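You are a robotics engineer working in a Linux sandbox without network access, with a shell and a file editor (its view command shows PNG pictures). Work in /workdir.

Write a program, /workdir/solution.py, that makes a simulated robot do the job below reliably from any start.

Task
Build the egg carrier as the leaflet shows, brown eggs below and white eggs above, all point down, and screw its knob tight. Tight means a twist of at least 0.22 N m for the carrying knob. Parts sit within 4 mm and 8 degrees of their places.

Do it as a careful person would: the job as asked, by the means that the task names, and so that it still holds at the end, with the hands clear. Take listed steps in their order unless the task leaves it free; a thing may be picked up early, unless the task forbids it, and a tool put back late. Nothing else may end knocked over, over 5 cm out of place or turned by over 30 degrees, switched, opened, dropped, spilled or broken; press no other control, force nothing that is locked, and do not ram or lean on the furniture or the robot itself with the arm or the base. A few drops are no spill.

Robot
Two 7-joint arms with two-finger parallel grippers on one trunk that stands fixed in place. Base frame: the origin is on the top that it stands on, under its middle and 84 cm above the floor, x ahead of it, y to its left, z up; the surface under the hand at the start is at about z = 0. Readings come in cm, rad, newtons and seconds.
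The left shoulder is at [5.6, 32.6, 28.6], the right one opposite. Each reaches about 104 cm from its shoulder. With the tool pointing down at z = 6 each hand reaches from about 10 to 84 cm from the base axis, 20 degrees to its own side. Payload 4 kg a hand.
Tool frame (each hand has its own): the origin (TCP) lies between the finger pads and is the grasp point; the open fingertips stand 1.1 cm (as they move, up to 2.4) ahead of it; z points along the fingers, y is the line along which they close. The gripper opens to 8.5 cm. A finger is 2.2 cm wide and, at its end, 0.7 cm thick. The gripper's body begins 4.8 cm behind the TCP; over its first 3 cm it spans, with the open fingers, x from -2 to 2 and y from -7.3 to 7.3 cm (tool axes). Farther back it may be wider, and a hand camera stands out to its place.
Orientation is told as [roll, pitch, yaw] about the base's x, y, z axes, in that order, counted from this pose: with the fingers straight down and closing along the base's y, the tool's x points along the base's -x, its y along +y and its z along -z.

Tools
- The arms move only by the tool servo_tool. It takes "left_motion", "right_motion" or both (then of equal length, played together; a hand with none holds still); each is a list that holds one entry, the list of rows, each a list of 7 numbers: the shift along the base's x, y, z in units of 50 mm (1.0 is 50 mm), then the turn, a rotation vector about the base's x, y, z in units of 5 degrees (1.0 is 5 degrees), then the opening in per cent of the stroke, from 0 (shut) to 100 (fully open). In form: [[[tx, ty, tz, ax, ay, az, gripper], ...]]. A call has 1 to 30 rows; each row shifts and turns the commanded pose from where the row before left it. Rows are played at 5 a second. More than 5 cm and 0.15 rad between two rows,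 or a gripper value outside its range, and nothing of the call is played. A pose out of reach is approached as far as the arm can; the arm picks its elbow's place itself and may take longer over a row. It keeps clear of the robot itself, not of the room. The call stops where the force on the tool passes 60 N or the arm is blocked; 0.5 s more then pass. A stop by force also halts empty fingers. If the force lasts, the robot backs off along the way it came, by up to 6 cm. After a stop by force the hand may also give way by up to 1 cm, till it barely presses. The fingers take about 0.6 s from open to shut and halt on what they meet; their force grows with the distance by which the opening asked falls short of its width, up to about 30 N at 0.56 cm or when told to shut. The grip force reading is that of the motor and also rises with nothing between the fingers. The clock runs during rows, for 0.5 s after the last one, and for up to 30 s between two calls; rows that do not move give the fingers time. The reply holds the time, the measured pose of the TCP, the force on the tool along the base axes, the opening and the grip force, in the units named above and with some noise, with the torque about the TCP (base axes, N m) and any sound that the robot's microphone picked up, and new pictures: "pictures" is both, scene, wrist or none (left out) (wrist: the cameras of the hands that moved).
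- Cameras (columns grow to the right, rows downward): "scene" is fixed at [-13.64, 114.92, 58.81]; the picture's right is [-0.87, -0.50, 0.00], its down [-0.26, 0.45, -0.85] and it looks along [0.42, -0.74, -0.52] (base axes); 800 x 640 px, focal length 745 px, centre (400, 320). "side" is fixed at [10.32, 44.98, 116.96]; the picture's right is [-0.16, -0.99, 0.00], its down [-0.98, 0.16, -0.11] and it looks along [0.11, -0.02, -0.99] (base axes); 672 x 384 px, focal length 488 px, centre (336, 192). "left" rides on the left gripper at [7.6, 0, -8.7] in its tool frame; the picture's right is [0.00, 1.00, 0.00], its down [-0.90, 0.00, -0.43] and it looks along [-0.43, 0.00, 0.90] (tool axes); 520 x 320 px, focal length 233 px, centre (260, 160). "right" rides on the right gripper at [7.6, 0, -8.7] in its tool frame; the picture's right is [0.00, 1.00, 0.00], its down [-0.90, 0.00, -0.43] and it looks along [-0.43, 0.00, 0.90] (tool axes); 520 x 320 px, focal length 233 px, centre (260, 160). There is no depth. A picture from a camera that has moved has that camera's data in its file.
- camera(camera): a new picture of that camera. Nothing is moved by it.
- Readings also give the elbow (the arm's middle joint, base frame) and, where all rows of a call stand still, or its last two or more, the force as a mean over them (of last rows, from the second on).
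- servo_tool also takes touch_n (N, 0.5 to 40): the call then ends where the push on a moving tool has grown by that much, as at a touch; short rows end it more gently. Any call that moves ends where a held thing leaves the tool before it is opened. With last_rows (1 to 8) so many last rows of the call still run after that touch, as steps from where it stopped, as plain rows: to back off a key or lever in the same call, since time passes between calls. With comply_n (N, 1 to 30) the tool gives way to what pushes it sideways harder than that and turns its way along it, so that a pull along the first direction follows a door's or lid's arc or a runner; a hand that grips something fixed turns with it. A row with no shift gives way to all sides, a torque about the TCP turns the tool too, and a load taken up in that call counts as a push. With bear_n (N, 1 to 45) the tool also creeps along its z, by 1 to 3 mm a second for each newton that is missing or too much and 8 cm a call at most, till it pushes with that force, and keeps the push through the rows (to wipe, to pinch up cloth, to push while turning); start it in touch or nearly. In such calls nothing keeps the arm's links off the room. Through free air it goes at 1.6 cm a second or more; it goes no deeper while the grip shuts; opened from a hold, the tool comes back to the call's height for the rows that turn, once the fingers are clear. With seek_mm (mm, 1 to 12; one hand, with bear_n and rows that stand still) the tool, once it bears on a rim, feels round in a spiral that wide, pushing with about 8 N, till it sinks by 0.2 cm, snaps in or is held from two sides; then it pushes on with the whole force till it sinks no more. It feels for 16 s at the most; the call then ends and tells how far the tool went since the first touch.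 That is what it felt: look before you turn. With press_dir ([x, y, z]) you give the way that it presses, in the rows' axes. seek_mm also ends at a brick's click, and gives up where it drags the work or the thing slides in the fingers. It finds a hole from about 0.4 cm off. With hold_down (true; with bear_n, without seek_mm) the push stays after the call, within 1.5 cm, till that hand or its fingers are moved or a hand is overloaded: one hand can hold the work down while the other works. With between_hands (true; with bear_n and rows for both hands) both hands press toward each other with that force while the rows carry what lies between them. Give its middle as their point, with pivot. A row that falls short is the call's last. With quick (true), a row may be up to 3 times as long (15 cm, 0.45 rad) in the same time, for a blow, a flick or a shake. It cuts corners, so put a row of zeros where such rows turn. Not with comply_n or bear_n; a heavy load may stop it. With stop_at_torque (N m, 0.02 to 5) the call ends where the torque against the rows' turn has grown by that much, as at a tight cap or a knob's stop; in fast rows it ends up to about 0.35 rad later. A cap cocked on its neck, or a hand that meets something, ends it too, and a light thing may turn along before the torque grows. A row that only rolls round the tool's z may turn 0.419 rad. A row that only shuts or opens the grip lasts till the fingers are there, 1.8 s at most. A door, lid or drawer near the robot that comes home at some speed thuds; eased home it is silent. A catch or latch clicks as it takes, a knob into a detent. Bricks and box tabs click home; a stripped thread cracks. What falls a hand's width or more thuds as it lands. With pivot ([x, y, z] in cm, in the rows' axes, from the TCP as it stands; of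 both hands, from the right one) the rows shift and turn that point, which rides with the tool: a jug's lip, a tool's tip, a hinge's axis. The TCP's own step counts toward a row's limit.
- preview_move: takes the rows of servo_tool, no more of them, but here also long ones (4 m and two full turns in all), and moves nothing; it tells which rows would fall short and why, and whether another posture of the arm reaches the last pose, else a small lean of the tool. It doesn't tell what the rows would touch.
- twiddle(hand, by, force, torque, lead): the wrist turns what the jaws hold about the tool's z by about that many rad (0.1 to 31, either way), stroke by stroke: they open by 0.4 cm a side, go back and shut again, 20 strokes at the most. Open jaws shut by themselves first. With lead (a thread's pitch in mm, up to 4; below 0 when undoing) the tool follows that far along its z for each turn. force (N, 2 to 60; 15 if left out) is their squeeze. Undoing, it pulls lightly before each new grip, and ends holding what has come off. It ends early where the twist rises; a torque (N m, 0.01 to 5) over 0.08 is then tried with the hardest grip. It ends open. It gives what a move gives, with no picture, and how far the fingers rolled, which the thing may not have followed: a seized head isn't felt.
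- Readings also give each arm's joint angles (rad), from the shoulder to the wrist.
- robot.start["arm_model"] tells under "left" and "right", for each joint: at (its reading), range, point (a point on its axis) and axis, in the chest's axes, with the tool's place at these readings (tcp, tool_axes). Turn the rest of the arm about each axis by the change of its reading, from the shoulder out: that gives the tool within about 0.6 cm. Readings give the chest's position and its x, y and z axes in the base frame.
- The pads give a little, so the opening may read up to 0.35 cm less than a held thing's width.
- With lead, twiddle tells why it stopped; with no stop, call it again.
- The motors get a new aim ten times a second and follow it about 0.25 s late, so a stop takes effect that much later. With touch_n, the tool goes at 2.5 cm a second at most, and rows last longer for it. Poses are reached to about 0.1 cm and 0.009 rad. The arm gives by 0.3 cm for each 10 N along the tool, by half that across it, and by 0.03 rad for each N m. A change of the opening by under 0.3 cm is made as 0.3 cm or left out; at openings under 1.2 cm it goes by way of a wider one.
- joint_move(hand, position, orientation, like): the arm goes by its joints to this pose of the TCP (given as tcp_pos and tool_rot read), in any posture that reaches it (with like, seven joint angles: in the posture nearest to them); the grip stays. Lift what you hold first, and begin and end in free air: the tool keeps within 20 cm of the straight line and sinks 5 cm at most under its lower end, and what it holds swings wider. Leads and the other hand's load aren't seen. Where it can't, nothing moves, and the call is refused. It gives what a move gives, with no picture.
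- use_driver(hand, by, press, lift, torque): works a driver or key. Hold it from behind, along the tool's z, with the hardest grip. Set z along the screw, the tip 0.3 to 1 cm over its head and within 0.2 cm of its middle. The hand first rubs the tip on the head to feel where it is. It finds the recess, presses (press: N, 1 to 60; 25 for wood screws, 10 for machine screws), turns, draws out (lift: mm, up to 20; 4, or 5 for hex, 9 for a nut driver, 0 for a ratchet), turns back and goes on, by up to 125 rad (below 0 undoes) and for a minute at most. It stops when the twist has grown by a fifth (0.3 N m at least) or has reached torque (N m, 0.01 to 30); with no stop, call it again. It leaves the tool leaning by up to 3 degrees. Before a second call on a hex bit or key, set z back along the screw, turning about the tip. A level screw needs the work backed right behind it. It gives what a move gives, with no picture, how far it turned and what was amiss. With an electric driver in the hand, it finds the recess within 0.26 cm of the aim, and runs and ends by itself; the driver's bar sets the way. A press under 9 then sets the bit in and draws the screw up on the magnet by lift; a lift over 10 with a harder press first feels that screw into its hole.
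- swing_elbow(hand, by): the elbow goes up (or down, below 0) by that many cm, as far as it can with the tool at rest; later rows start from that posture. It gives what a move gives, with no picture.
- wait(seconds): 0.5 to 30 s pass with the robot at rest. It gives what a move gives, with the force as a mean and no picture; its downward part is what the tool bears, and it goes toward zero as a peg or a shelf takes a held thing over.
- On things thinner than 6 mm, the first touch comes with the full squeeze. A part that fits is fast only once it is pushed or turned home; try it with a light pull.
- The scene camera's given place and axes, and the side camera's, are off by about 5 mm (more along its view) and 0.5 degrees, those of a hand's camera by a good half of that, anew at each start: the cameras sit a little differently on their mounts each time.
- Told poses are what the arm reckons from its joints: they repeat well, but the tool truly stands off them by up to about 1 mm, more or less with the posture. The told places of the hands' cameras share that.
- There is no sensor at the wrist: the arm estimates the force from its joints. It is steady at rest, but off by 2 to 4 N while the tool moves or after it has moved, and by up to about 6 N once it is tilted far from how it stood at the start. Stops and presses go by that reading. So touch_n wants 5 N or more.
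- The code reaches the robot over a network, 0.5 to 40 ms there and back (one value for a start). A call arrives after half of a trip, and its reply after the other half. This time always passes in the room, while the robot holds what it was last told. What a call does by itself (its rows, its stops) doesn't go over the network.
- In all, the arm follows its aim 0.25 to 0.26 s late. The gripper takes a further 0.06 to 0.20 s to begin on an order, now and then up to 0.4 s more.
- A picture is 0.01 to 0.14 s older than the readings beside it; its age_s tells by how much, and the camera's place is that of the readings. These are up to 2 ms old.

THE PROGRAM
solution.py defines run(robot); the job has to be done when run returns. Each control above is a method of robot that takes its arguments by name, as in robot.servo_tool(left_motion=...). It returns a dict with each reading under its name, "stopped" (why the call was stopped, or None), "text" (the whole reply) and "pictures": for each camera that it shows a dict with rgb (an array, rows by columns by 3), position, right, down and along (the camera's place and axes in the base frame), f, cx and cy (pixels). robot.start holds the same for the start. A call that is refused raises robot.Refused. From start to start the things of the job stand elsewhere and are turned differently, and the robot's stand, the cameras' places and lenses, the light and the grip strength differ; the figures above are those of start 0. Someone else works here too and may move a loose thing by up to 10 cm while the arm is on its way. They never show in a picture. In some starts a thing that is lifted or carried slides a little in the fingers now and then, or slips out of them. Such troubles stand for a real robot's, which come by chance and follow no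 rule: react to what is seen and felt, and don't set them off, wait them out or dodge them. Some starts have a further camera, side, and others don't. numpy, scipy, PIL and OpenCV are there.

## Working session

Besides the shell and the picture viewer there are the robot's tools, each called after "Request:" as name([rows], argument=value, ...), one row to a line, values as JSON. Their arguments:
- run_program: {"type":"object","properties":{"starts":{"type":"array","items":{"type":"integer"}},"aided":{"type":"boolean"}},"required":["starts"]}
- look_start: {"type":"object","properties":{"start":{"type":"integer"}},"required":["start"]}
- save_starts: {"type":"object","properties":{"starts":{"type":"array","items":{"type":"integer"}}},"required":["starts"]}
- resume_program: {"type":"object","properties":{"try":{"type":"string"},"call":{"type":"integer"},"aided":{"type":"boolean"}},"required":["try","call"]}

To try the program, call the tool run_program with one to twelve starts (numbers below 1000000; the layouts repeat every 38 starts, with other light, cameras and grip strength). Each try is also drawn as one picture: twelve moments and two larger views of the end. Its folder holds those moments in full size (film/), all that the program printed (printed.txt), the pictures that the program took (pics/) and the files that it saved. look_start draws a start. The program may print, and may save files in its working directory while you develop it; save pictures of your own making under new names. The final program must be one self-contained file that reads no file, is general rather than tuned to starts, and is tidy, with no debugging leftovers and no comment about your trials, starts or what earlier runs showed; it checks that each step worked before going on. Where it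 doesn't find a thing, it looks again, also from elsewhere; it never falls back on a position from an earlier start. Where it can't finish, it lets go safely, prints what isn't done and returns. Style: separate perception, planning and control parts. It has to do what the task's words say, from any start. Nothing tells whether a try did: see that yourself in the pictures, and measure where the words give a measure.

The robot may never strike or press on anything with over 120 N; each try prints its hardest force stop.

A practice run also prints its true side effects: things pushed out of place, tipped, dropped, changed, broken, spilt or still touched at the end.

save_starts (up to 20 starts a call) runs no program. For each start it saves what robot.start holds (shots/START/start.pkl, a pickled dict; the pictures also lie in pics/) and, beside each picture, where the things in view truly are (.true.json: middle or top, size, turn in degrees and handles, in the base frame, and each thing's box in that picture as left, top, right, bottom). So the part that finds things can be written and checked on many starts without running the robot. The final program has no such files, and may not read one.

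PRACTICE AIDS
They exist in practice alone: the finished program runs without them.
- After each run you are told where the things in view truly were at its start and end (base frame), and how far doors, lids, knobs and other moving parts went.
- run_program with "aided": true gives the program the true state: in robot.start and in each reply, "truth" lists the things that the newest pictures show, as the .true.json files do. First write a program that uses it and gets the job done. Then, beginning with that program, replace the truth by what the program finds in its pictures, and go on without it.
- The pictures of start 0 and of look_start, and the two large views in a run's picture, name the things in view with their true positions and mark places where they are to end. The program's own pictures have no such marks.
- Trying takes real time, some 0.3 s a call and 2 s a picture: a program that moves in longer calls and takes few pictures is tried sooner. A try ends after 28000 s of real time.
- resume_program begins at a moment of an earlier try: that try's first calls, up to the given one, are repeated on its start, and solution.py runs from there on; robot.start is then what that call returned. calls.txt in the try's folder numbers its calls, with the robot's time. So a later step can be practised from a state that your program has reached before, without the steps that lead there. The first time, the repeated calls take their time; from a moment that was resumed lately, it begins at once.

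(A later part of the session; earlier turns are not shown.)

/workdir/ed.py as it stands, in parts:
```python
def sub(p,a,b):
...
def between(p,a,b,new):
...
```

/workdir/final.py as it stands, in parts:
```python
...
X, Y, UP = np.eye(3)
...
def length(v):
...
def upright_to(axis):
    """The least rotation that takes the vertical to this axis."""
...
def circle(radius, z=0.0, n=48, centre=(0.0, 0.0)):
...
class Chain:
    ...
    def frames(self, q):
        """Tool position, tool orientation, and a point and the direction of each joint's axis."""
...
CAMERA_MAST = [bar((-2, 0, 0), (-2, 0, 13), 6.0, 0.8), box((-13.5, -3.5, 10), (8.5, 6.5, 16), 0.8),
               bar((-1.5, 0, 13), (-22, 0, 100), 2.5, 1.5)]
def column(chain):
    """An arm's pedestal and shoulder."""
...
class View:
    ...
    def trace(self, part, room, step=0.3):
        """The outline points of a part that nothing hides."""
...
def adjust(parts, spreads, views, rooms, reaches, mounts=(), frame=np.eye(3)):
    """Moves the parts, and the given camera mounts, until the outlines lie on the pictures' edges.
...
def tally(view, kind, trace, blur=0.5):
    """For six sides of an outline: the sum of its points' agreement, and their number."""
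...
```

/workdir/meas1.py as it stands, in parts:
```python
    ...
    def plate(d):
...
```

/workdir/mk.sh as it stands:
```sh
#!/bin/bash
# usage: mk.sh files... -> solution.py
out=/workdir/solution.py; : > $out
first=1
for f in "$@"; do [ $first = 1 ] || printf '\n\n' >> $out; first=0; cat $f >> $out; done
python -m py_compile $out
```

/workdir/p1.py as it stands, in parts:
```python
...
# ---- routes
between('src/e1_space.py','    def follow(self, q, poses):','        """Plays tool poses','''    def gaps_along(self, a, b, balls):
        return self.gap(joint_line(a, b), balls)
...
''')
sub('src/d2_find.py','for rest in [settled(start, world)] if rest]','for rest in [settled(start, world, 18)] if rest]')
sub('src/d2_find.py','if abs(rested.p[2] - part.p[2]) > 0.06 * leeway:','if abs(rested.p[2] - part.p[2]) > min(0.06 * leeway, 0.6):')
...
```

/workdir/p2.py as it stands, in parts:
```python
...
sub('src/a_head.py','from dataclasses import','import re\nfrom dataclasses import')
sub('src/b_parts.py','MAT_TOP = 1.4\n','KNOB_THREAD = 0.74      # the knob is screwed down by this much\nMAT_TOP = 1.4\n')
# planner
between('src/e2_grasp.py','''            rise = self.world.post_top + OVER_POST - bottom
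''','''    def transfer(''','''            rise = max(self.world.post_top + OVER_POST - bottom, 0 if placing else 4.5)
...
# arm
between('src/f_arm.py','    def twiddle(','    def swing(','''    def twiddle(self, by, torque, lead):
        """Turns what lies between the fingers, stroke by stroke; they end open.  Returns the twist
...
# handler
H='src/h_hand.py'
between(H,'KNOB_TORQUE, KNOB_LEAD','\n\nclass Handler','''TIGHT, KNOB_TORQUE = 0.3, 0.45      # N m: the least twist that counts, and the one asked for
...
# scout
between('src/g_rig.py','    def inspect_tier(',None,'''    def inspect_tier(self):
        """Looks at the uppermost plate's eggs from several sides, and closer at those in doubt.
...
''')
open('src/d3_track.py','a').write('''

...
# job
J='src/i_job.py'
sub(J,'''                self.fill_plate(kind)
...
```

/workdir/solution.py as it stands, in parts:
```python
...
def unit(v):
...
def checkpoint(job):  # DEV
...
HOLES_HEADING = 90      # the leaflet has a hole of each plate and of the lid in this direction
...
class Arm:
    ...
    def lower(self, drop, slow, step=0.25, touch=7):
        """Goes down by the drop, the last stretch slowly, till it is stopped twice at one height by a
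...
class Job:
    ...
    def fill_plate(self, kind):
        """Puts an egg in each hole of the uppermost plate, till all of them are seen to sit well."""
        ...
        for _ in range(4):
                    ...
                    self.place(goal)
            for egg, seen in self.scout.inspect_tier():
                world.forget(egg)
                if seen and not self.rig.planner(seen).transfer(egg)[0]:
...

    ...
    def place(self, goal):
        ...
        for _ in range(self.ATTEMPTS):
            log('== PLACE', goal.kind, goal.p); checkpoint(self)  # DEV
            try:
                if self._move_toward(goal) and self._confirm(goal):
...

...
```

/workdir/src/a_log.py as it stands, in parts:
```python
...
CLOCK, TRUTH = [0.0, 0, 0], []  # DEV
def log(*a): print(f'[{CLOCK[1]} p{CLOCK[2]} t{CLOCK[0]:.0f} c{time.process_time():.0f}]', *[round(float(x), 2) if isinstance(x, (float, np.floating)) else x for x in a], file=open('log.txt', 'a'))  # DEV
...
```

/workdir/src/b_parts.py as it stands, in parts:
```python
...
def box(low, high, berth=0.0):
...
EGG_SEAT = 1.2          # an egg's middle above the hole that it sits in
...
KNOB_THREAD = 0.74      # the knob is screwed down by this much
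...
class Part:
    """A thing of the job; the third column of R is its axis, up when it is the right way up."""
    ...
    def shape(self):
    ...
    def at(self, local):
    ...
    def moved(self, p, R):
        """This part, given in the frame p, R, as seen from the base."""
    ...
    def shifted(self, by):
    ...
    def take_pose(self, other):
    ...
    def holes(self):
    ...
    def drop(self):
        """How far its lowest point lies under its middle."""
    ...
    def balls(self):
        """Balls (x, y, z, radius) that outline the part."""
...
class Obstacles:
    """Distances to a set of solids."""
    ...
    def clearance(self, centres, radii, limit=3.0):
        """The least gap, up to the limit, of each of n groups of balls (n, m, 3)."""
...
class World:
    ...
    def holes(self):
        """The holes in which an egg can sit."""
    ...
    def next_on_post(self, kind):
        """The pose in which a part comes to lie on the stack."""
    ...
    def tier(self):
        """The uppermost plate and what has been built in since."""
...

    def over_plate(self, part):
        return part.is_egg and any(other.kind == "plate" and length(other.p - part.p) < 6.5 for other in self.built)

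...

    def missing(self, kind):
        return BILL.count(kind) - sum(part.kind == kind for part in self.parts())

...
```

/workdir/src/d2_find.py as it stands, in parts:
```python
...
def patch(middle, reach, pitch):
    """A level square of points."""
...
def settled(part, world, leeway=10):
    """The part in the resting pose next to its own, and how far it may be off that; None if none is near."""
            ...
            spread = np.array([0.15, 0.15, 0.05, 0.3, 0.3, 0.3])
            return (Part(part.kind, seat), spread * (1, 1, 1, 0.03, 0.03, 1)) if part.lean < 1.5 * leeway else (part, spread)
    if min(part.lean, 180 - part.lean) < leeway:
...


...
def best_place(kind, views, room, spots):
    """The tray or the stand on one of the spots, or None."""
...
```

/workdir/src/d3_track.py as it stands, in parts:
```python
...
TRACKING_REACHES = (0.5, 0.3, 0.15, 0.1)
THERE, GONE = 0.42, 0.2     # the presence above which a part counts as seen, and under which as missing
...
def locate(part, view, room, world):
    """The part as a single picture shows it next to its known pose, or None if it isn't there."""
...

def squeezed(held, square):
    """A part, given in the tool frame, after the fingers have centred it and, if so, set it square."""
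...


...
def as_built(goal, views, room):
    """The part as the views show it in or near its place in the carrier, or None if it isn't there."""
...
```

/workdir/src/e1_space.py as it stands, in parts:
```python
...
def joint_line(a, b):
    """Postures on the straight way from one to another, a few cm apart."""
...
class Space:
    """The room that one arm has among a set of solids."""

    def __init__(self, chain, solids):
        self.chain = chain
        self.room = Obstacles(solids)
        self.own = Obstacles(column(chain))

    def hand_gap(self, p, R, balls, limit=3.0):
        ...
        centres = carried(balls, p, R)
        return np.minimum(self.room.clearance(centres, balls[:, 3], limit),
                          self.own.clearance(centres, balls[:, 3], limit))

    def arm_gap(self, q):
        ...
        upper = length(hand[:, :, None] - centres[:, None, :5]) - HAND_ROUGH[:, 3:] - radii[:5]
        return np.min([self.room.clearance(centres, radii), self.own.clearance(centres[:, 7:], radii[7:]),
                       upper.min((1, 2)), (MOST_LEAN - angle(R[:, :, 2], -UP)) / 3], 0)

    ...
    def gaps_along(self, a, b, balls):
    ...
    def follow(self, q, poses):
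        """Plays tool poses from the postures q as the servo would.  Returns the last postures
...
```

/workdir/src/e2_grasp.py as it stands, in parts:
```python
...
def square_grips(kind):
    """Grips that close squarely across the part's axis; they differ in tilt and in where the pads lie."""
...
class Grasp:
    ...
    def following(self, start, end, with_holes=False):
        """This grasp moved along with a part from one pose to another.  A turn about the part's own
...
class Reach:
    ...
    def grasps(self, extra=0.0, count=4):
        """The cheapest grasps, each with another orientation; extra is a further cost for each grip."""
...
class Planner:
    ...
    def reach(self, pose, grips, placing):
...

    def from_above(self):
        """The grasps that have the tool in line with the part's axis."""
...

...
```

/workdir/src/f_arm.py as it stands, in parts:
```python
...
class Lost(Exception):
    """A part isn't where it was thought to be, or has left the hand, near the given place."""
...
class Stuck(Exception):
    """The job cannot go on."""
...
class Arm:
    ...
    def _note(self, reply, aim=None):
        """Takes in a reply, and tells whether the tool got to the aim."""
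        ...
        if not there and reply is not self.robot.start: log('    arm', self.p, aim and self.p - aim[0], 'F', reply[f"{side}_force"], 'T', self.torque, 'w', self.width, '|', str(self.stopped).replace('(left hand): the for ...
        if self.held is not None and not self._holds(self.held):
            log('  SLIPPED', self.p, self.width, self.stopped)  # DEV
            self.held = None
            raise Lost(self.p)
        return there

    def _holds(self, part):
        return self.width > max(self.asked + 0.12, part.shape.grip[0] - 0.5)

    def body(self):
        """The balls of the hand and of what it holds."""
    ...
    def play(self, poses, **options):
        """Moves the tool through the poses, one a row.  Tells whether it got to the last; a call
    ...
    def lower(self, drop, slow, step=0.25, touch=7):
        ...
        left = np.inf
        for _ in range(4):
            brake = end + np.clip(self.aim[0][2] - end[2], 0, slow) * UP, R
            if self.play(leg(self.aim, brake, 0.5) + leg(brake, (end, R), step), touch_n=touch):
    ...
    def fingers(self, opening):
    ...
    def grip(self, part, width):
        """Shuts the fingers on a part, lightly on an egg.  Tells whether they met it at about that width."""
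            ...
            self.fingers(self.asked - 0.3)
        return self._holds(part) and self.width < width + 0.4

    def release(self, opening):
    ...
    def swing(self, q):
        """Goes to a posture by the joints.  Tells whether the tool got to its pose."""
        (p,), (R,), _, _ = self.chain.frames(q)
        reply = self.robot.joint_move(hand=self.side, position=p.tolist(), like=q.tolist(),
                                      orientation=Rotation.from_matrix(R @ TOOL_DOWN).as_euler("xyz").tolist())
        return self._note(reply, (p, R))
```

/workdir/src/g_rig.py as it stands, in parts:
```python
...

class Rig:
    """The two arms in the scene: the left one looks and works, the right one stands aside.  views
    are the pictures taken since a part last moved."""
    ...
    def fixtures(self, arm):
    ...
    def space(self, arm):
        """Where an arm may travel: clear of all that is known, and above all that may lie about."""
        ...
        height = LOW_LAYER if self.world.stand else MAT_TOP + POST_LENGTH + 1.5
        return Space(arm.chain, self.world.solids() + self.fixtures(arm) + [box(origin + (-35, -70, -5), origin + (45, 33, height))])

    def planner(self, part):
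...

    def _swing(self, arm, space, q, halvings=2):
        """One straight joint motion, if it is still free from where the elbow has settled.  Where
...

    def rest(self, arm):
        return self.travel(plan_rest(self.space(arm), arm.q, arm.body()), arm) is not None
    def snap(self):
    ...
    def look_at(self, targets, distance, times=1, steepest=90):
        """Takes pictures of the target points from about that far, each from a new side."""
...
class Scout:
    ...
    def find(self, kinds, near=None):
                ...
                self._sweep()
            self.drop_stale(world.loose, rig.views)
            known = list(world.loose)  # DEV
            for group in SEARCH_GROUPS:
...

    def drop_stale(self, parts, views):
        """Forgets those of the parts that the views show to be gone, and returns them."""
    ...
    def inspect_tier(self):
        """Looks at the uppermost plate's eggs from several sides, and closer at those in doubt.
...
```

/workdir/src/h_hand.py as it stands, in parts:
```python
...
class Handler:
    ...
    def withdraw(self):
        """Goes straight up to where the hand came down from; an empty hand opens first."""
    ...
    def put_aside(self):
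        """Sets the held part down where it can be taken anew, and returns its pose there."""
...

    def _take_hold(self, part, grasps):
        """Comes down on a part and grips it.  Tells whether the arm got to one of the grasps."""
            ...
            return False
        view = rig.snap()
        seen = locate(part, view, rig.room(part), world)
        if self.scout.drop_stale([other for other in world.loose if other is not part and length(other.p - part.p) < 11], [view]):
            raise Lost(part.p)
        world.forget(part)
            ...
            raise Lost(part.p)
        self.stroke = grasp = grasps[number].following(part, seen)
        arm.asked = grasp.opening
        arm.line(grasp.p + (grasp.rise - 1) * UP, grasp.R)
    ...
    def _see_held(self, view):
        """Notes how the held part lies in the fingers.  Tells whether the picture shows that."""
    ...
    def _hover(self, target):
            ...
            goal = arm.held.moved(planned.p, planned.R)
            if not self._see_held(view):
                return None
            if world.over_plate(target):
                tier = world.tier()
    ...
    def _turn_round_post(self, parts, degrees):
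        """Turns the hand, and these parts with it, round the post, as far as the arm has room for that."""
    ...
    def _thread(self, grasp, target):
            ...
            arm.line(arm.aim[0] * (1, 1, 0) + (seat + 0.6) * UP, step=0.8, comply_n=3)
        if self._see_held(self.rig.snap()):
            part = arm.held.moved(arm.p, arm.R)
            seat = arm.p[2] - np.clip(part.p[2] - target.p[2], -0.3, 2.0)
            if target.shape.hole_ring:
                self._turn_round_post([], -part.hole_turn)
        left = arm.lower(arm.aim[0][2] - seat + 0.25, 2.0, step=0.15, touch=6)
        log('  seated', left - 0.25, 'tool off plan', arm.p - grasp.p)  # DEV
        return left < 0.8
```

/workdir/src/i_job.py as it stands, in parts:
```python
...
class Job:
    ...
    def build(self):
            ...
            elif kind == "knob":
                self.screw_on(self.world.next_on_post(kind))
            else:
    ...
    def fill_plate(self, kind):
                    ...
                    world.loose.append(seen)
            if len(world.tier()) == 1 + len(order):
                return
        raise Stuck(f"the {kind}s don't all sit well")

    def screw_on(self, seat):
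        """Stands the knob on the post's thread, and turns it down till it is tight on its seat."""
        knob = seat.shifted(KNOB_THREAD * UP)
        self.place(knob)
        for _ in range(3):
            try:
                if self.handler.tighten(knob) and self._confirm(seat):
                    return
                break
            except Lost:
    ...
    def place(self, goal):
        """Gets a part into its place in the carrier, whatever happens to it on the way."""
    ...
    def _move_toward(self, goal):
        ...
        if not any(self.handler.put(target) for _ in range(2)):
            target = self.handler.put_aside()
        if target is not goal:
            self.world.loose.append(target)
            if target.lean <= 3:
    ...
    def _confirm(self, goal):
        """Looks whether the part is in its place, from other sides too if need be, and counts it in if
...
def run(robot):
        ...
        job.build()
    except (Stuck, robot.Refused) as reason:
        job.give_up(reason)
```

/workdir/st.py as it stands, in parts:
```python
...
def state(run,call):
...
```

```bash
cd /workdir && awk -F'[][ ]' '$2>=166 && $2<=243' runs/021_start131/log.txt | cut -c1-250; awk -F'[][ ]' '$2>=471' runs/021_start131/log.txt | cut -c1-200 | head -40
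```

```text
[166 p46 t364 c57]   built brown egg [22.42 28.65  6.12] lean 7.0 (err [ 0.02 -0.15  0.12] true 2) off [ 0.05 -0.19  0.03] presence 0.7 1
[166 p46 t364 c57] == PLACE brown egg [31.6  34.06  6.09]
[173 p49 t381 c57]   examined brown egg [ 3.58 44.02  2.14] lean 81.5 (err [-0.02 -0.08  0.04] true 81) was [ 3.55 44.01  2.14] 75.68 presence 0.9 misfit 0.16
[173 p49 t381 c67]   options [15.97 16.14 17.05 17.12]
[173 p49 t381 c67]   take brown egg [ 3.58 44.02  2.14] lean 81.5 (err [-0.02 -0.08  0.04] true 81) 4 to brown egg [29.03 -2.07  3.52] lean 80.0
[176 p50 t394 c67]   locate brown egg [ 3.54 44.    2.1 ] lean 81.1 (err [-0.06 -0.1   0.  ] true 81) moved [-0.05 -0.02 -0.04] presence 0.89
[179 p51 t400 c67]   locate brown egg [ 3.54 44.    2.11] lean 81.2 (err [-0.06 -0.1   0.01] true 81) moved [-0.    0.    0.01] presence 0.83
[180 p51 t401 c67]   gripped 4.2 tool lean 46.41 q [ 1.23 -1.2  -2.09  2.33 -0.86  1.35 -2.24]
[182 p51 t404 c68]     refused 2 [ 1.29 -0.88 -1.73  2.26 -0.55  1.52 -2.39] [ 1.05 -0.   -0.68  1.93 -0.06  1.48 -2.54]
[186 p52 t412 c68]   in hand brown egg [29.12 -2.13 10.51] lean 81.9 (err [ 0.02 -0.03 -0.09] true 81) slid [-0.12  0.06  0.06] [-0.3  -2.1   0.01] presence 0.91 misfit 0.17
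[186 p52 t412 c68]   hover tool lean 49.86 q [ 1.33  0.94 -0.02  1.36  0.51  1.55 -2.6 ]
[190 p52 t420 c68] == PLACE brown egg [31.6  34.06  6.09]
[198 p55 t442 c69]   examined brown egg [28.86 -2.12  3.39] lean 74.8 (err [-0.04 -0.02 -0.11] true 74) was [29.03 -2.07  3.52] 80.0 presence 0.89 misfit 0.24
[198 p55 t442 c69]   options [7.3]
[198 p55 t442 c69]   take brown egg [28.86 -2.12  3.39] lean 74.8 (err [-0.04 -0.02 -0.11] true 74) 4 to goal
[203 p56 t458 c72]   locate brown egg [28.83 -2.12  3.51] lean 73.3 (err [-0.07 -0.02  0.01] true 74) moved [-0.03  0.    0.12] presence 0.87
[206 p57 t463 c72]   locate brown egg [28.84 -2.1   3.5 ] lean 72.8 (err [-0.06 -0.    0.  ] true 74) moved [ 0.01  0.01 -0.01] presence 0.89
[207 p57 t464 c72]   gripped 4.2 tool lean 58.39 q [-0.45  1.54 -1.21  2.02  0.68  0.5   1.25]
[214 p58 t480 c73]   in hand brown egg [31.7  33.72 12.9 ] lean 3.9 (err [ 0.1  -0.28 -0.2 ] true 2) slid [-0.27 -0.02  0.26] [-2.64  3.12  0.1 ] presence 0.86 misfit 0.29
[214 p58 t480 c73]   on post plate [26.98 31.33  5.65] lean 1.0 yaw 30.9 (err [-0.02 -0.17 -0.05] true 1 yaw 31.0) misfits [0.33 0.87 0.85]
[217 p59 t482 c73]   in hand brown egg [31.52 34.14 13.13] lean 2.5 (err [ 0.02 -0.36 -0.17] true 2) slid [-0.04  0.   -0.  ] [ 0.86  2.15 -0.06] presence 0.84 misfit 0.24
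[217 p59 t482 c73]   on post plate [26.97 31.34  5.65] lean 0.9 yaw 31.0 (err [-0.03 -0.16 -0.05] true 1 yaw 31.0) misfits [0.32 0.87 0.84]
[217 p59 t482 c73]   hover tool lean 19.78 q [-1.52  0.67 -1.55  2.36  0.6   0.72 -2.26]
[220 p59 t488 c73]   turned -0.96 got -0.96
[223 p60 t491 c74]   built brown egg [31.5  34.31  6.07] lean 5.6 (err [ 0.   -0.09  0.07] true 5) off [-0.08  0.21 -0.02] presence 0.87 1
[237 p64 t524 c77]   on post plate [26.99 31.41  5.64] lean 0.3 yaw 32.7 (err [-0.01 -0.09 -0.06] true 0 yaw 33.0) misfits [0.28 0.82 0.29]
[237 p64 t524 c77]   built brown egg [22.3  33.8   6.03] lean 2.8 (err [-0.   -0.1   0.03] true 2) off [ 0.02 -0.07 -0.06] presence 0.81 4
[237 p64 t524 c77]   built brown egg [31.71 28.97  6.05] lean 2.1 (err [ 0.01 -0.13  0.05] true 2) off [ 0.01 -0.05 -0.04] presence 0.8 4
[237 p64 t524 c77]   built brown egg [26.77 36.7   6.09] lean 6.0 (err [-0.03 -0.1   0.09] true 1) off [ 0.03 -0.04  0.  ] presence 0.77 4
[243 p67 t532 c78]   built brown egg [26.76 36.7   6.08] lean 3.8 (err [-0.04 -0.1   0.08] true 1) off [ 0.02 -0.04 -0.01] presence 0.82 7
[243 p67 t532 c78]   built brown egg [27.24 26.11  6.06] lean 3.1 (err [ 0.04 -0.09  0.06] true 2) off [-0.   -0.04 -0.03] presence 0.83 7
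[243 p67 t532 c78]   built brown egg [22.53 28.55  6.11] lean 1.3 (err [-0.07 -0.05  0.01] true 2) off [-0.   -0.03  0.02] presence 0.78 7
[243 p67 t532 c78]   built brown egg [31.51 34.29  6.05] lean 4.8 (err [ 0.01 -0.11  0.05] true 5) off [ 0.06 -0.02 -0.04] presence 0.88 7
[243 p67 t532 c78] == PLACE long spacer [26.99 31.45  8.84]
[243 p67 t532 c82]   options [3.14]
[243 p67 t532 c82]   take long spacer [20.37 18.53  3.48] lean 0.0 4 to goal
[471 p118 t962 c114]   built lid [27.01 31.44 18.51] lean 0.4 yaw 30.2 off [ 0.02 -0.01  0.07] presence 0.77 1
[471 p118 t962 c114] == PLACE knob [26.99 31.45 22.08]
[471 p118 t962 c116]   options [2.74]
[471 p118 t962 c116]   take knob [ 37.29 -26.09   3.21] lean 0.0 4 to goal
[475 p119 t972 c117]   locate knob [ 37.3 -26.1   3.2] lean 0.0 moved [ 0.02 -0.01 -0.01] presence 0.77
[478 p120 t977 c117]   locate knob [ 37.3  -26.08   3.2 ] lean 0.0 moved [-0.    0.02 -0.  ] presence 0.79
[479 p120 t978 c117]   gripped 3.6 tool lean 7.68 q [-1.62 -1.46 -1.48  0.93 -1.46  1.6   2.56]
[481 p120 t982 c118]     refused 2 [-1.56 -1.24 -1.26  1.28 -1.2   1.67  2.51] [-1.63 -1.69 -0.63  1.74 -0.98  1.78  2.44]
[482 p120 t984 c118]     refused 1 [-1.57 -1.42 -1.01  1.51 -1.04  1.66  2.45] [-1.63 -1.69 -0.63  1.74 -0.98  1.78  2.44]
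[483 p120 t985 c118]     refused 0 [-1.56 -1.51 -0.9   1.62 -0.96  1.66  2.4 ] [-1.63 -1.69 -0.63  1.74 -0.98  1.78  2.44]
[483 p120 t985 c118]   no way 3 [-1.56 -1.51 -0.9   1.62 -0.96  1.66  2.4 ] [-1.95 -1.04 -0.81  2.1  -0.6   1.74  2.32]
[487 p121 t989 c118]   in hand knob [26.99 31.4  24.21] lean 0.6 slid [0.07 0.02 0.01] [-0.62  0.16  1.  ] presence 0.58 misfit 0.4
[487 p121 t989 c118]   hover tool lean 7.88 q [-1.9  -0.98 -0.86  2.1  -0.58  1.68  2.23]
[490 p122 t992 c118]   in hand knob [26.93 31.46 22.26] lean 0.2 slid [ 0.02  0.   -0.01] [ 0.05 -0.01 -0.03] presence 0.57 misfit 0.38
[491 p122 t993 c118]     arm [27.07 31.36 24.41] [-0.01 -0.01  0.24] F [1.2, 0.6, 1.5] T [-0.09  0.07  0.07] w 3.6 | stopped in row 4 touch, as far along as the tool got 
[492 p122 t994 c118]     arm [27.08 31.35 24.41] [-0.   -0.02  0.24] F [0.6, 0.4, 2.1] T [-0.08 -0.04  0.07] w 3.6 | stopped in row 3 touch, as far along as the tool got 
[492 p122 t994 c118]   seated -0.01 tool off plan [-0.   -0.02 -0.01]
[495 p123 t996 c118]   built knob [26.96 31.46 22.08] lean 0.8 off [-0.03  0.01  0.  ] presence 0.58 1
[497 p124 t998 c118]   locate knob [26.92 31.48 22.08] lean 0.5 moved [-0.07  0.03 -0.01] presence 0.79
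[500 p125 t1002 c119]   locate knob [26.96 31.47 22.09] lean 0.2 moved [ 0.04 -0.01  0.01] presence 0.66
[501 p125 t1003 c119]   gripped 3.6 tool lean 0.41 q [-1.84 -0.81 -0.93  2.19 -0.61  1.52  2.19]
[502 p125 t1004 c119]     arm [26.98 31.5  24.39] [0.04 0.03 0.31] F [0.1, 1.5, 0.6] T [-0.24 -0.17 -0.06] w 3.6 | stopped in row 3 touch, as far along as the tool got 
[503 p125 t1005 c119]     arm [26.98 31.5  24.39] [0.04 0.03 0.31] F [0.3, 1.5, 0.7] T [-0.25 -0.17 -0.06] w 3.6 | stopped in row 3 touch, as far along as the tool got 
[503 p125 t1005 c119]   knob on [-0.01  0.05  2.31]
[504 p125 t1066 c119]     arm [26.95 31.52 24.22] None F [0.9, 1.8, 0.4] T [-0.3   0.08  0.  ] w 5.25 | None fingers rolled: 12.497 strokes: 5
[505 p125 t1130 c119]     arm [26.91 31.51 23.96] None F [-0.5, 0.4, 1.3] T [-0.03 -0.04  0.05] w 5.25 | None fingers rolled: 12.497 strokes: 6
[506 p125 t1193 c119]     arm [26.9  31.46 23.74] None F [-0.8, 0.1, 1.2] T [ 0.12 -0.11  0.19] w 5.37 | None fingers rolled: 12.497 strokes: 6
[507 p125 t1206 c119]     arm [26.9  31.48 23.74] None F [-0.4, -0.3, 0.3] T [ 0.17 -0.18 -0.01] w 5.37 | the twist at the wrist rose to the torque asked for fingers rolled: 0.367 strokes: 2
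[509 p126 t1208 c119]   built knob [26.99 31.45 21.51] lean 1.6 off [0.   0.   0.17] presence 0.67 1
[513 p128 t1216 c120]   built short spacer [26.99 31.45  3.54] lean 0.0 (err [-0.01 -0.15 -0.06] true 0) off [0. 0. 0.] presence 0.5 3
[513 p128 t1216 c120]   built plate [26.99 31.45  5.85] lean 0.4 yaw 32.7 (err [-0.01 -0.05  0.15] true 0 yaw 33.0) off [0.   0.01 0.21] presence 0.76 3
[513 p128 t1216 c120]   built brown egg [22.22 33.89  6.08] lean 1.9 (err [-0.08 -0.11  0.08] true 0) off [-0.06  0.02 -0.01] presence 0.51 3
[513 p128 t1216 c120]   built brown egg [31.7  29.01  6.09] lean 0.0 (err [-0.   -0.09  0.09] true 1) off [0. 0. 0.] presence 0.5 3
[513 p128 t1216 c120]   built brown egg [26.77 36.74  6.1 ] lean 0.2 (err [ 0.07 -0.06  0.1 ] true 0) off [0.03 0.   0.01] presence 0.32 3
[513 p128 t1216 c120]   built brown egg [27.22 26.1   6.07] lean 0.8 (err [ 0.02 -0.1   0.07] true 1) off [-0.02 -0.06 -0.02] presence 0.6 3
[513 p128 t1216 c120]   built brown egg [22.48 28.56  6.08] lean 1.0 (err [-0.02 -0.14 -0.02] true 2) off [-0.05 -0.02 -0.01] presence 0.73 3
[513 p128 t1216 c120]   built brown egg [31.45 34.31  6.09] lean 0.0 (err [ 0.05 -0.09  0.09] true 4) off [0. 0. 0.] presence 0.5 3
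[513 p128 t1216 c120]   built long spacer [26.99 31.45  8.84] lean 0.0 off [0. 0. 0.] presence 0.5 3
[513 p128 t1216 c120]   built plate [27.03 31.46 12.08] lean 0.6 yaw 29.6 (err [ 0.03 -0.04 -0.02] true 0 yaw 30.0) off [0.04 0.01 0.04] presence 0.74 3
[513 p128 t1216 c120]   built white egg [22.42 34.1  12.5 ] lean 1.0 (err [ 0.02 -0.1  -0.  ] true 0) off [0.04 0.05 0.01] presence 0.87 3
```

```bash
cd /workdir && cat ed.py && cp -r src src_bak4 && cat > p3.py <<'E'
from ed import *
# ---- the fingers: make sure before a part counts as lost
sub('src/f_arm.py','''        if self.held is not None and not self._holds(self.held):
            log('  SLIPPED', self.p, self.width, self.stopped)  # DEV
            self.held = None
            raise Lost(self.p)
        return there

    def _holds(self, part):
        return self.width > max(self.asked + 0.12, part.shape.grip[0] - 0.5)
''','''        if self.held is not None and not self._feels_something():
            self._check_hold()
        return there

    def _feels_something(self):
        return self.width > self.asked + 0.12

    def _check_hold(self):
        """The fingers have closed in: shuts them a little more, to tell a part that slid from one that is gone."""
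        part, self.held, stopped = self.held, None, self.stopped
        log('  loose in hand', self.width, self.asked, stopped)  # DEV
        if self.asked > 0.3:
            self.fingers(self.asked - 0.3)
        if not self._feels_something():
            log('  SLIPPED', self.p, self.width)  # DEV
            raise Lost(self.p)
        self.held, self.stopped = part, stopped
''')
sub('src/f_arm.py','''        return self._holds(part) and self.width < width + 0.4
''','''        return self._feels_something() and part.shape.grip[0] - 0.5 < self.width < width + 0.4
''')
sub('src/f_arm.py','''        (p,), (R,), _, _ = self.chain.frames(q)
        reply =''','''        (p,), (R,), _, _ = self.chain.frames(q)
        was = dict(call=CLOCK[1] + 1, side=self.side, a=self.q.tolist(), b=q.tolist(), t=CLOCK[0], held=self.held and self.held.kind)  # DEV
        reply =''')
sub('src/f_arm.py','''.as_euler("xyz").tolist())
        return self._note(reply, (p, R))''','''.as_euler("xyz").tolist())
        print(json.dumps(dict(was, got=reply[f"{self.side}_joint angles"], dt=reply['time_s'] - was['t'], cpu=time.process_time(), stopped=reply['stopped'])), file=open('moves.txt', 'a'))  # DEV
        return self._note(reply, (p, R))''')
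# ---- short swings
between('src/g_rig.py','    def _swing(self','    def rest(self','''    def _swing(self, arm, space, goal):
        """One straight joint motion, in pieces so short that the robot has no cause for a way of its
        own.  Each piece has to be still free from where the elbow has settled."""
        pieces = 1 + int(np.abs(goal - arm.q).max() / LONGEST_SWING)
        for q in np.linspace(arm.q, goal, pieces + 1)[1:]:
            gaps = space.gaps_along(arm.q, q, arm.body())
            if gaps.min() < min(gaps[0], gaps[-1], 0.4) - 0.3:
                log('    way closed', gaps.min(), gaps[0], gaps[-1])  # DEV
                return False
            try:
                if not arm.swing(q):
                    return False
            except self.robot.Refused:
                log('    refused', arm.q, q)  # DEV
                if not self._glide(arm, space, q):
                    return False
        return True

    @staticmethod
    def _glide(arm, space, q):
        """A piece that the robot refuses to make by the joints is made by the tool's poses."""
        poses = list(zip(*arm.chain.frames(np.linspace(arm.q, q, 2 * len(joint_line(arm.q, q)))[1:])[:2]))
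        _, gap, slack = space.follow(arm.q[None], [(p[None], R[None]) for p, R in poses])
        return gap[0] > 0.6 and slack[0] > 0.03 and arm.play(poses)

''')
sub('src/g_rig.py','''class Rig:
''','''LONGEST_SWING = 0.5     # rad, of any joint in one call


class Rig:
''')
sub('src/g_rig.py','''        return Space(arm.chain, self.world.solids() + self.fixtures(arm) + [box(origin + (-35, -70, -5), origin + (45, 33, height))])
''','''        layer = box(origin + (-35, -70, -5), origin + (45, 33, height))
        return Space(arm.chain, self.world.solids() + self.fixtures(arm) + [layer], shyness=1.7)
''')
sub('src/e1_space.py','''    """The room that one arm has among a set of solids."""

    def __init__(self, chain, solids):
        self.chain = chain
        self.room = Obstacles(solids)
        self.own = Obstacles(column(chain))
''','''    """The room that one arm has among a set of solids.  Gaps to the robot's own body count for less,
    by the factor shyness."""

    def __init__(self, chain, solids, shyness=1.0):
        self.chain, self.shyness = chain, shyness
        self.room = Obstacles(solids)
        self.own = Obstacles(column(chain) + CAMERA_MAST)

    def _own_gap(self, centres, radii, limit=3.0):
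        return self.own.clearance(centres, radii, limit * self.shyness) / self.shyness
''')
sub('src/e1_space.py','''        return np.minimum(self.room.clearance(centres, balls[:, 3], limit),
                          self.own.clearance(centres, balls[:, 3], limit))
''','''        return np.minimum(self.room.clearance(centres, balls[:, 3], limit), self._own_gap(centres, balls[:, 3], limit))
''')
sub('src/e1_space.py','''self.own.clearance(centres[:, 7:], radii[7:]),
                       upper.min((1, 2)), (MOST''','''self._own_gap(centres[:, 7:], radii[7:]),
                       upper.min((1, 2)) / self.shyness, (MOST''')
# ---- seated eggs keep their own place
sub('src/d2_find.py','''            return (Part(part.kind, seat), spread''','''            upright = Part(part.kind, part.p * (1, 1, 0) + seat * UP)
            return (upright, spread''')
# ---- the tray and the stand may move
sub('src/b_parts.py','''    def over_plate(self, part):''','''    def riding_on(self, base):
        """The tray or the stand, and the parts that would move with it."""
        if base is self.stand:
            return [base] + self.built
        return [base] + [part for part in self.loose if length(base.holes() + EGG_SEAT * UP - part.p).min() < 1.0]

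    def over_plate(self, part):''')
sub('src/d3_track.py','''def squeezed(held''','''def group_rooms(group, solids):
    """What may hide each part of a group: the solids, and the rest of the group."""
    return [Obstacles(solids + [s for other in group if other is not part for s in other.solids()]) for part in group]


def group_presence(group, views, solids):
    agreed, count = sum(tally(view, part.kind, view.trace(part, room))
                        for part, room in zip(group, group_rooms(group, solids)) for view in views).sum(-1)
    return (agreed + 2) / (count + 4)


def slid(group, views, solids):
    """The tray or the stand and its riders, moved a little as one to where the views show them; None if they don't."""
    spread = np.array([0.3, 0.3, 0.001, 0.0001, 0.0001, 0.02])
    seen = adjust(group, [spread], views, group_rooms(group, solids), TRACKING_REACHES)
    log('  slid', group[0].kind, seen[0].p, 'by', seen[0].p - group[0].p, 'presence', group_presence(seen, views, solids))  # DEV
    return seen if group_presence(seen, views, solids) > THERE else None


def moved_away(group, views, solids):
    """As slid, for a group that may be a hand's width away.  Its uppermost wide part gives it away."""
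    lead = [part for part in group if part.shape.radius > 5][-1]
    found = best_place(lead.kind, views, Obstacles(solids), patch(lead.p - lead.drop() * UP, 11, 0.7))
    return found and slid([part.shifted((found.p - lead.p) * (1, 1, 0)) for part in group], views, solids)


def squeezed(held''')
sub('src/g_rig.py','''            self.drop_stale(world.loose, rig.views)
''','''            self.follow(world.tray, rig.views, far=True)
            self.drop_stale(world.loose, rig.views)
''')
sub('src/g_rig.py','''    def drop_stale(self''','''    def follow(self, base, views, far=False):
        """Notes where the views show the tray or the stand to be, with all that rides on it."""
        group = self.rig.world.riding_on(base)
        solids = self.rig.room(*group).solids
        for part, pose in zip(group, slid(group, views, solids) or far and moved_away(group, views, solids) or ()):
            part.take_pose(pose)

    def sees_stand(self, view):
        """Whether the picture leaves it likely that the stand is still in its place."""
        group = self.rig.world.riding_on(self.rig.world.stand)
        log('  stand', group_presence(group, [view], self.rig.room(*group).solids))  # DEV
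        return group_presence(group, [view], self.rig.room(*group).solids) > GONE

    def recheck_stand(self):
        """Measures the stand's place anew, from above its post's height.  Returns how far it has moved."""
        rig, world = self.rig, self.rig.world
        stand, before, world.stand = world.stand, world.stand.p, None
        try:
            views = rig.look_at(stand.at(np.vstack([circle(11.0, 0.6, 8), circle(5.0, 10.0, 4)])), 34, 3)
        finally:
            world.stand = stand
        if views:
            self.follow(stand, views, far=True)
        return stand.p - before

    def drop_stale(self''')
sub('src/h_hand.py','''        view = rig.snap()
        seen = locate(part''','''        view = rig.snap()
        if part in world.riding_on(world.tray):
            self.scout.follow(world.tray, [view])
        seen = locate(part''')
sub('src/h_hand.py','''        self.stroke = grasp = grasps[number].following(part, seen)
''','''        self.stroke = grasp = grasps[number].following(planned, seen)
''')
sub('src/h_hand.py','''        view = rig.snap()
        if part in world''','''        planned, view = replace(part), rig.snap()
        if part in world''')
sub('src/h_hand.py','''            if not self._see_held(view):
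                return None
''','''            if not self._see_held(view) or (world.in_carrier(target) and not self.scout.sees_stand(view)):
                return None
''')
sub('src/b_parts.py','''    def missing(self, kind):''','''    def in_carrier(self, part):
        return self.on_post(part) or self.over_plate(part)

    def missing(self, kind):''')
sub('src/i_job.py','''            target = self.handler.put_aside()
''','''            target = self.handler.put_aside()
            goal.take_pose(goal.shifted(self.scout.recheck_stand()))
''')
sub('src/i_job.py','''    def screw_on(self, seat):
        """Stands the knob on the post's thread, and turns it down till it is tight on its seat."""
        knob = seat.shifted(KNOB_THREAD * UP)
''','''    def screw_on(self):
        """Stands the knob on the post's thread, and turns it down till it is tight on its seat."""
        knob = self.world.next_on_post("knob").shifted(KNOB_THREAD * UP)
''')
sub('src/i_job.py','''self._confirm(seat):''','''self._confirm(self.world.next_on_post("knob")):''')
sub('src/i_job.py','''self.screw_on(self.world.next_on_post(kind))''','''self.screw_on()''')
# ---- a part on the post can only be higher or lower, and turned
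sub('src/h_hand.py','''        if self._see_held(self.rig.snap()):
            part = arm.held.moved(arm.p, arm.R)
            seat = arm.p[2] - np.clip(part.p[2] - target.p[2], -0.3, 2.0)
''','''        held = arm.held.moved(arm.p, arm.R)
        on_post = Part(held.kind, target.p * (1, 1, 0) + held.p * UP, upright_to(held.axis).T @ held.R)
        part = as_built(on_post, [self.rig.snap()], self.rig.world.room())
        if part:
            seat = arm.p[2] - np.clip(part.p[2] - target.p[2], -0.3, 2.0)
''')
# ---- a plate that has turned is turned back by one of its eggs
sub('src/h_hand.py','''    def _take_hold(self''','''    def turn_back(self, tier):
        """Turns a plate to the leaflet's direction by one of its eggs, which stays in its hole."""
        for egg in tier[1:]:
            if self._take_hold(egg, self.rig.planner(egg).in_place()):
                self.rig.world.built.append(egg)
                self._turn_round_post(tier, -tier[0].hole_turn)
                self.arm.release(self.stroke.opening)
                self.withdraw()
                return

    def _take_hold(self''')
sub('src/e2_grasp.py','''    def from_above(self):''','''    def in_place(self):
        """The grasps by which the part can be held where it is."""
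        return list(self.reach(self.part, square_grips(self.part.kind), False).grasps())

    def from_above(self):''')
sub('src/i_job.py','''            if len(world.tier()) == 1 + len(order):
                return
        raise Stuck(f"the {kind}s don't all sit well")
''','''            if len(world.tier()) == 1 + len(order):
                if abs(plate.hole_turn) < (2.0 if rounds_left else 4.0):
                    return
                self._turn_back(world.tier())
        raise Stuck(f"the {kind}s don't all sit well")

    def _turn_back(self, tier):
        log('== TURN BACK', tier[0].hole_turn)  # DEV
        with suppress(Lost):
            self.handler.turn_back(tier)
        self.handler.withdraw()
        self.world.built += [egg for egg in tier if egg not in self.world.built]
''')
sub('src/i_job.py','''        for _ in range(4):
            for hole in order:''','''        for rounds_left in (4, 3, 2, 1, 0):
            for hole in order:''')
sub('src/i_job.py','''    except (Stuck, robot.Refused) as reason:
''','''    except Exception as reason:     # whatever ends the work, the hand has to let go safely
        import traceback; traceback.print_exc()  # DEV
''')
E
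python p3.py && ./mk.sh src/*.py && python lint.py | tail -8
```

```text
def sub(p,a,b):
    s=open(p).read();assert s.count(a)==1,(p,s.count(a),a);open(p,'w').write(s.replace(a,b))
def between(p,a,b,new):
    s=open(p).read();i=s.index(a);j=s.index(b,i) if b else len(s);open(p,'w').write(s[:i]+new+s[j:])
unused []
undefined []
  local unused adjust {'mount'}
  local unused _rate_hand {'n'}
2363 lines; over 120: 26 max 138
```

```bash
cd /workdir && python - <<'E'
from ed import *
sub('src/d3_track.py','''    spread = np.array([0.3, 0.3, 0.001, 0.0001, 0.0001, 0.02])
''','''    spread = np.array([0.3, 0.3, 1e-3, 1e-4, 1e-4, 0.02 if group[0].kind == "tray" else 1e-4])
''')
E
./mk.sh src/*.py; cat sv.py | head -30; cat > t29.py <<'E'
from st import *
import sv,time
rng=np.random.default_rng(0)
for run in sys.argv[1:]:
    out=[]
    for s in map(json.loads,open(f'runs/{run}/snaps.txt')):
        if not s['held']: continue
        w,ch,q,fx,m=state(run,s['call']);held=Part(s['held'][0],np.array(s['held'][1]),np.array(s['held'][2])).moved(np.array(s['p']),np.array(s['R']))
        if length((held.p-w.stand.p)[:2])>7 or (not held.is_egg and held.p[2]-held.drop()<w.post_top): continue
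        v=view(run,s['n']-1+0 if False else s['n'])
        g=w.riding_on(w.stand);sol=[x for x in w.kitchen.solids()]+w.tray.solids()+held.solids()
        a=rng.uniform(0,6.28,4)
        out.append((held.kind,round(group_presence(g,[v],sol),2),[round(group_presence([p.shifted(d*np.array([np.cos(t),np.sin(t),0])) for p in g],[v],sol),2) for d,t in zip((1,3,6,9),a)]))
    print(run)
    for o in out: print('  ',o[0],float(o[1]),[float(x) for x in o[2]])
E
ls runs/021_start131/pics | head -4; python t29.py 021_start131 021_start146
```

```text
from dev import *
RUNS={10:'runs/013_start10',**{s:f'runs/014_start{s}' for s in (40,41,45,47,50,58,63,65,67)}}
COL=[bar((5.6,32.6,0),(5.6,32.6,30),5.5)]
def load(s):
    pics=[loadpic(f) for f in sorted(glob.glob(RUNS[s]+'/pics/*left.png'))[1:9]]
    m=np.zeros(6);return pics,[View(p,m,COL,8.5) for p in pics],m
def true_parts(s):
    out=[]
    for t in truth(s%38):
        k=t['name'].replace('egg plate','plate');y,ti=np.radians(t['yaw']),np.radians(t['tilt'])
        out.append(Part(k,np.array(t['centre'],float),spin(t['yaw'])@turn(ti*X) if k!='plate' or ti>0.01 else spin(t['yaw'])))
    return out
def true_world(s):
    o=offs(s%38);w=World(Part('tray',np.array([33,70.8+o,2.4])));w.stand=Part('stand',np.array([27,51.5+o,2.]))
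    w.loose=[p for p in true_parts(s) if p.lean<3];return w
def calibrated(s):
    pics,views,m=load(s);w=true_world(s);ps=[w.tray]+w.loose
    sp=[np.array([.3,.3,.02,.002,.002,.02])]*len(ps)
    new=adjust(ps,sp,views,[w.room(p) for p in ps],(.6,.4,.25,.15,.15),[m])
    off=np.mean([b.p-a.p for a,b in zip(ps,new)],0)
    for a,b in zip(ps,new): a.p,a.R=b.p,b.R
    return pics,views,m,w,off
000_left.json
000_left.png
000_right.json
000_right.png
021_start131
   short spacer 0.81 [0.39, 0.57, 0.14, 0.07]
   short spacer 0.79 [0.35, 0.15, 0.06, 0.14]
   plate 0.78 [0.22, 0.06, 0.07, 0.14]
   brown egg 0.85 [0.16, 0.09, 0.05, 0.22]
   brown egg 0.69 [0.18, 0.1, 0.06, 0.09]
   brown egg 0.78 [0.21, 0.1, 0.15, 0.14]
   brown egg 0.58 [0.22, 0.1, 0.06, 0.1]
   brown egg 0.71 [0.14, 0.09, 0.06, 0.09]
   brown egg 0.64 [0.14, 0.17, 0.04, 0.08]
   brown egg 0.64 [0.16, 0.07, 0.07, 0.15]
   long spacer 0.8 [0.35, 0.09, 0.22, 0.2]
   plate 0.5 [0.5, 0.5, 0.5, 0.5]
   white egg 0.78 [0.17, 0.07, 0.12, 0.08]
   white egg 0.7 [0.14, 0.09, 0.08, 0.1]
   white egg 0.73 [0.16, 0.08, 0.11, 0.06]
   white egg 0.68 [0.2, 0.1, 0.1, 0.08]
   white egg 0.77 [0.16, 0.1, 0.08, 0.07]
   white egg 0.87 [0.22, 0.08, 0.06, 0.09]
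   long spacer 0.81 [0.32, 0.12, 0.1, 0.07]
   lid 0.69 [0.13, 0.11, 0.14, 0.07]
   knob 0.78 [0.14, 0.09, 0.04, 0.04]
021_start146
   short spacer 0.8 [0.29, 0.16, 0.12, 0.16]
   plate 0.5 [0.5, 0.5, 0.5, 0.24]
   brown egg 0.67 [0.18, 0.08, 0.08, 0.06]
   brown egg 0.68 [0.24, 0.09, 0.13, 0.15]
   brown egg 0.57 [0.11, 0.07, 0.07, 0.1]
   brown egg 0.65 [0.23, 0.09, 0.09, 0.08]
   brown egg 0.7 [0.13, 0.07, 0.04, 0.05]
   brown egg 0.71 [0.16, 0.04, 0.1, 0.07]
   brown egg 0.63 [0.13, 0.1, 0.08, 0.08]
   long spacer 0.82 [0.24, 0.1, 0.06, 0.07]
   plate 0.61 [0.35, 0.15, 0.06, 0.5]
   white egg 0.76 [0.17, 0.12, 0.12, 0.05]
   white egg 0.61 [0.16, 0.08, 0.07, 0.09]
   white egg 0.71 [0.16, 0.09, 0.08, 0.08]
   white egg 0.77 [0.18, 0.06, 0.06, 0.09]
   white egg 0.81 [0.13, 0.06, 0.1, 0.06]
   white egg 0.73 [0.23, 0.06, 0.05, 0.06]
   long spacer 0.73 [0.16, 0.14, 0.17, 0.12]
   lid 0.7 [0.12, 0.09, 0.16, 0.12]
   knob 0.75 [0.11, 0.09, 0.05, 0.05]
```

```bash
cd /workdir && python - <<'E'
from ed import *
sub('src/g_rig.py','''.solids) > GONE

    def recheck''','''.solids) > (GONE + THERE) / 2

    def recheck''')
sub('src/h_hand.py','''        left = arm.lower(arm.aim[0][2] - seat + 0.25, 2.0, step=0.15, touch=6)
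        log('  seated', left - 0.25, 'tool off plan', arm.p - grasp.p)  # DEV
        return left < 0.8
''','''        left = arm.lower(arm.aim[0][2] - seat + 0.8, 2.5, step=0.15, touch=6)
        log('  seated', left - 0.8, 'tool off plan', arm.p - grasp.p)  # DEV
        return 0 < left < 1.35
''')
E
./mk.sh src/*.py && python - <<'E'
s=open('/workdir/solution.py').read()
s=s.replace("""            log('== PLACE', goal.kind, goal.p); checkpoint(self)  # DEV
""","""            fake(self, goal); log('== PLACE', goal.kind, goal.p); checkpoint(self)  # DEV
""")
s=s.replace("""            for egg, seen in self.scout.inspect_tier():
""","""            globals().update(HOLES_HEADING=90)
            for egg, seen in self.scout.inspect_tier():
""")
s+='''
DONE=set()
def fake(job, goal):
    w=job.world; n=len(w.built)
    if n in DONE: return
    DONE.add(n)
    if n==3:
        by=unit((goal.p-w.stand.p)*(1,1,0))*3.5
        for p in w.riding_on(w.stand)+[goal]: p.take_pose(p.shifted(by))
        log('FAKE stand',by)
    if n==5:
        for p in w.riding_on(w.tray): p.take_pose(p.shifted(np.array([2.5,3.0,0])))
        log('FAKE tray')
    if n==7:
        globals().update(HOLES_HEADING=94); log('FAKE heading')
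'''
open('/workdir/solution.py','w').write(s)
E
```

```text
(no output)
```

Request:
run_program(starts=[118], aided=true)

```text
start 118: the program ran to its end; ended at 1306 s after 701 calls; force stops 0; side effects: none; picture: runs/022_start118/film.png
truly, at the start (base frame, cm): short spacer middle [39.5, 42.8, 2.4], turned 42.0 degrees; egg plate middle [23.2, 22.7, 2.5], turned -27.0 degrees; brown egg middle [24.0, 76.8, 4.6], turned -90.0 degrees; brown egg middle [24.0, 70.8, 4.6], turned -90.0 degrees; brown egg middle [20.3, 39.8, 4.2], turned -138.0 degrees; brown egg middle [30.0, 76.8, 4.6], turned -90.0 degrees; brown egg middle [30.0, 70.8, 4.6], turned -90.0 degrees; brown egg middle [30.0, 64.8, 4.6], turned -90.0 degrees; long spacer middle [43.7, 25.2, 3.5], turned 80.0 degrees; egg plate middle [21.5, 1.0, 2.5], turned 71.0 degrees; white egg middle [36.0, 76.8, 4.6], turned -90.0 degrees; white egg middle [36.0, 70.8, 4.6], turned -90.0 degrees; white egg middle [36.0, 64.8, 4.6], turned -90.0 degrees; white egg middle [42.0, 76.8, 4.6], turned -90.0 degrees; white egg middle [42.0, 70.8, 4.6], turned -90.0 degrees; white egg middle [42.0, 64.8, 4.6], turned -90.0 degrees
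truly, at the end (base frame, cm): short spacer middle [27.0, 51.4, 3.6], turned 68.0 degrees; egg plate middle [27.0, 51.5, 5.7], turned 29.0 degrees; brown egg middle [22.4, 54.2, 6.0], turned 26.0 degrees; brown egg middle [27.1, 56.8, 6.0], turned -81.0 degrees; brown egg middle [22.4, 48.9, 6.0], turned -49.0 degrees; brown egg middle [31.5, 48.7, 6.0], turned 25.0 degrees; brown egg middle [26.9, 46.2, 6.0], turned 100.0 degrees; brown egg middle [31.7, 54.0, 6.0], turned -50.0 degrees; long spacer middle [26.9, 51.5, 15.3], turned -6.0 degrees; egg plate middle [27.0, 51.5, 12.1], turned 148.0 degrees; white egg middle [22.5, 54.2, 12.4], turned 115.0 degrees; white egg middle [27.2, 56.8, 12.5], turned -114.0 degrees; white egg middle [22.3, 48.9, 12.4], turned 175.0 degrees; white egg middle [31.5, 48.7, 12.4], turned -43.0 degrees; white egg middle [26.9, 46.2, 12.4], turned 32.0 degrees; white egg middle [31.7, 54.0, 12.4], turned -163.0 degrees
```

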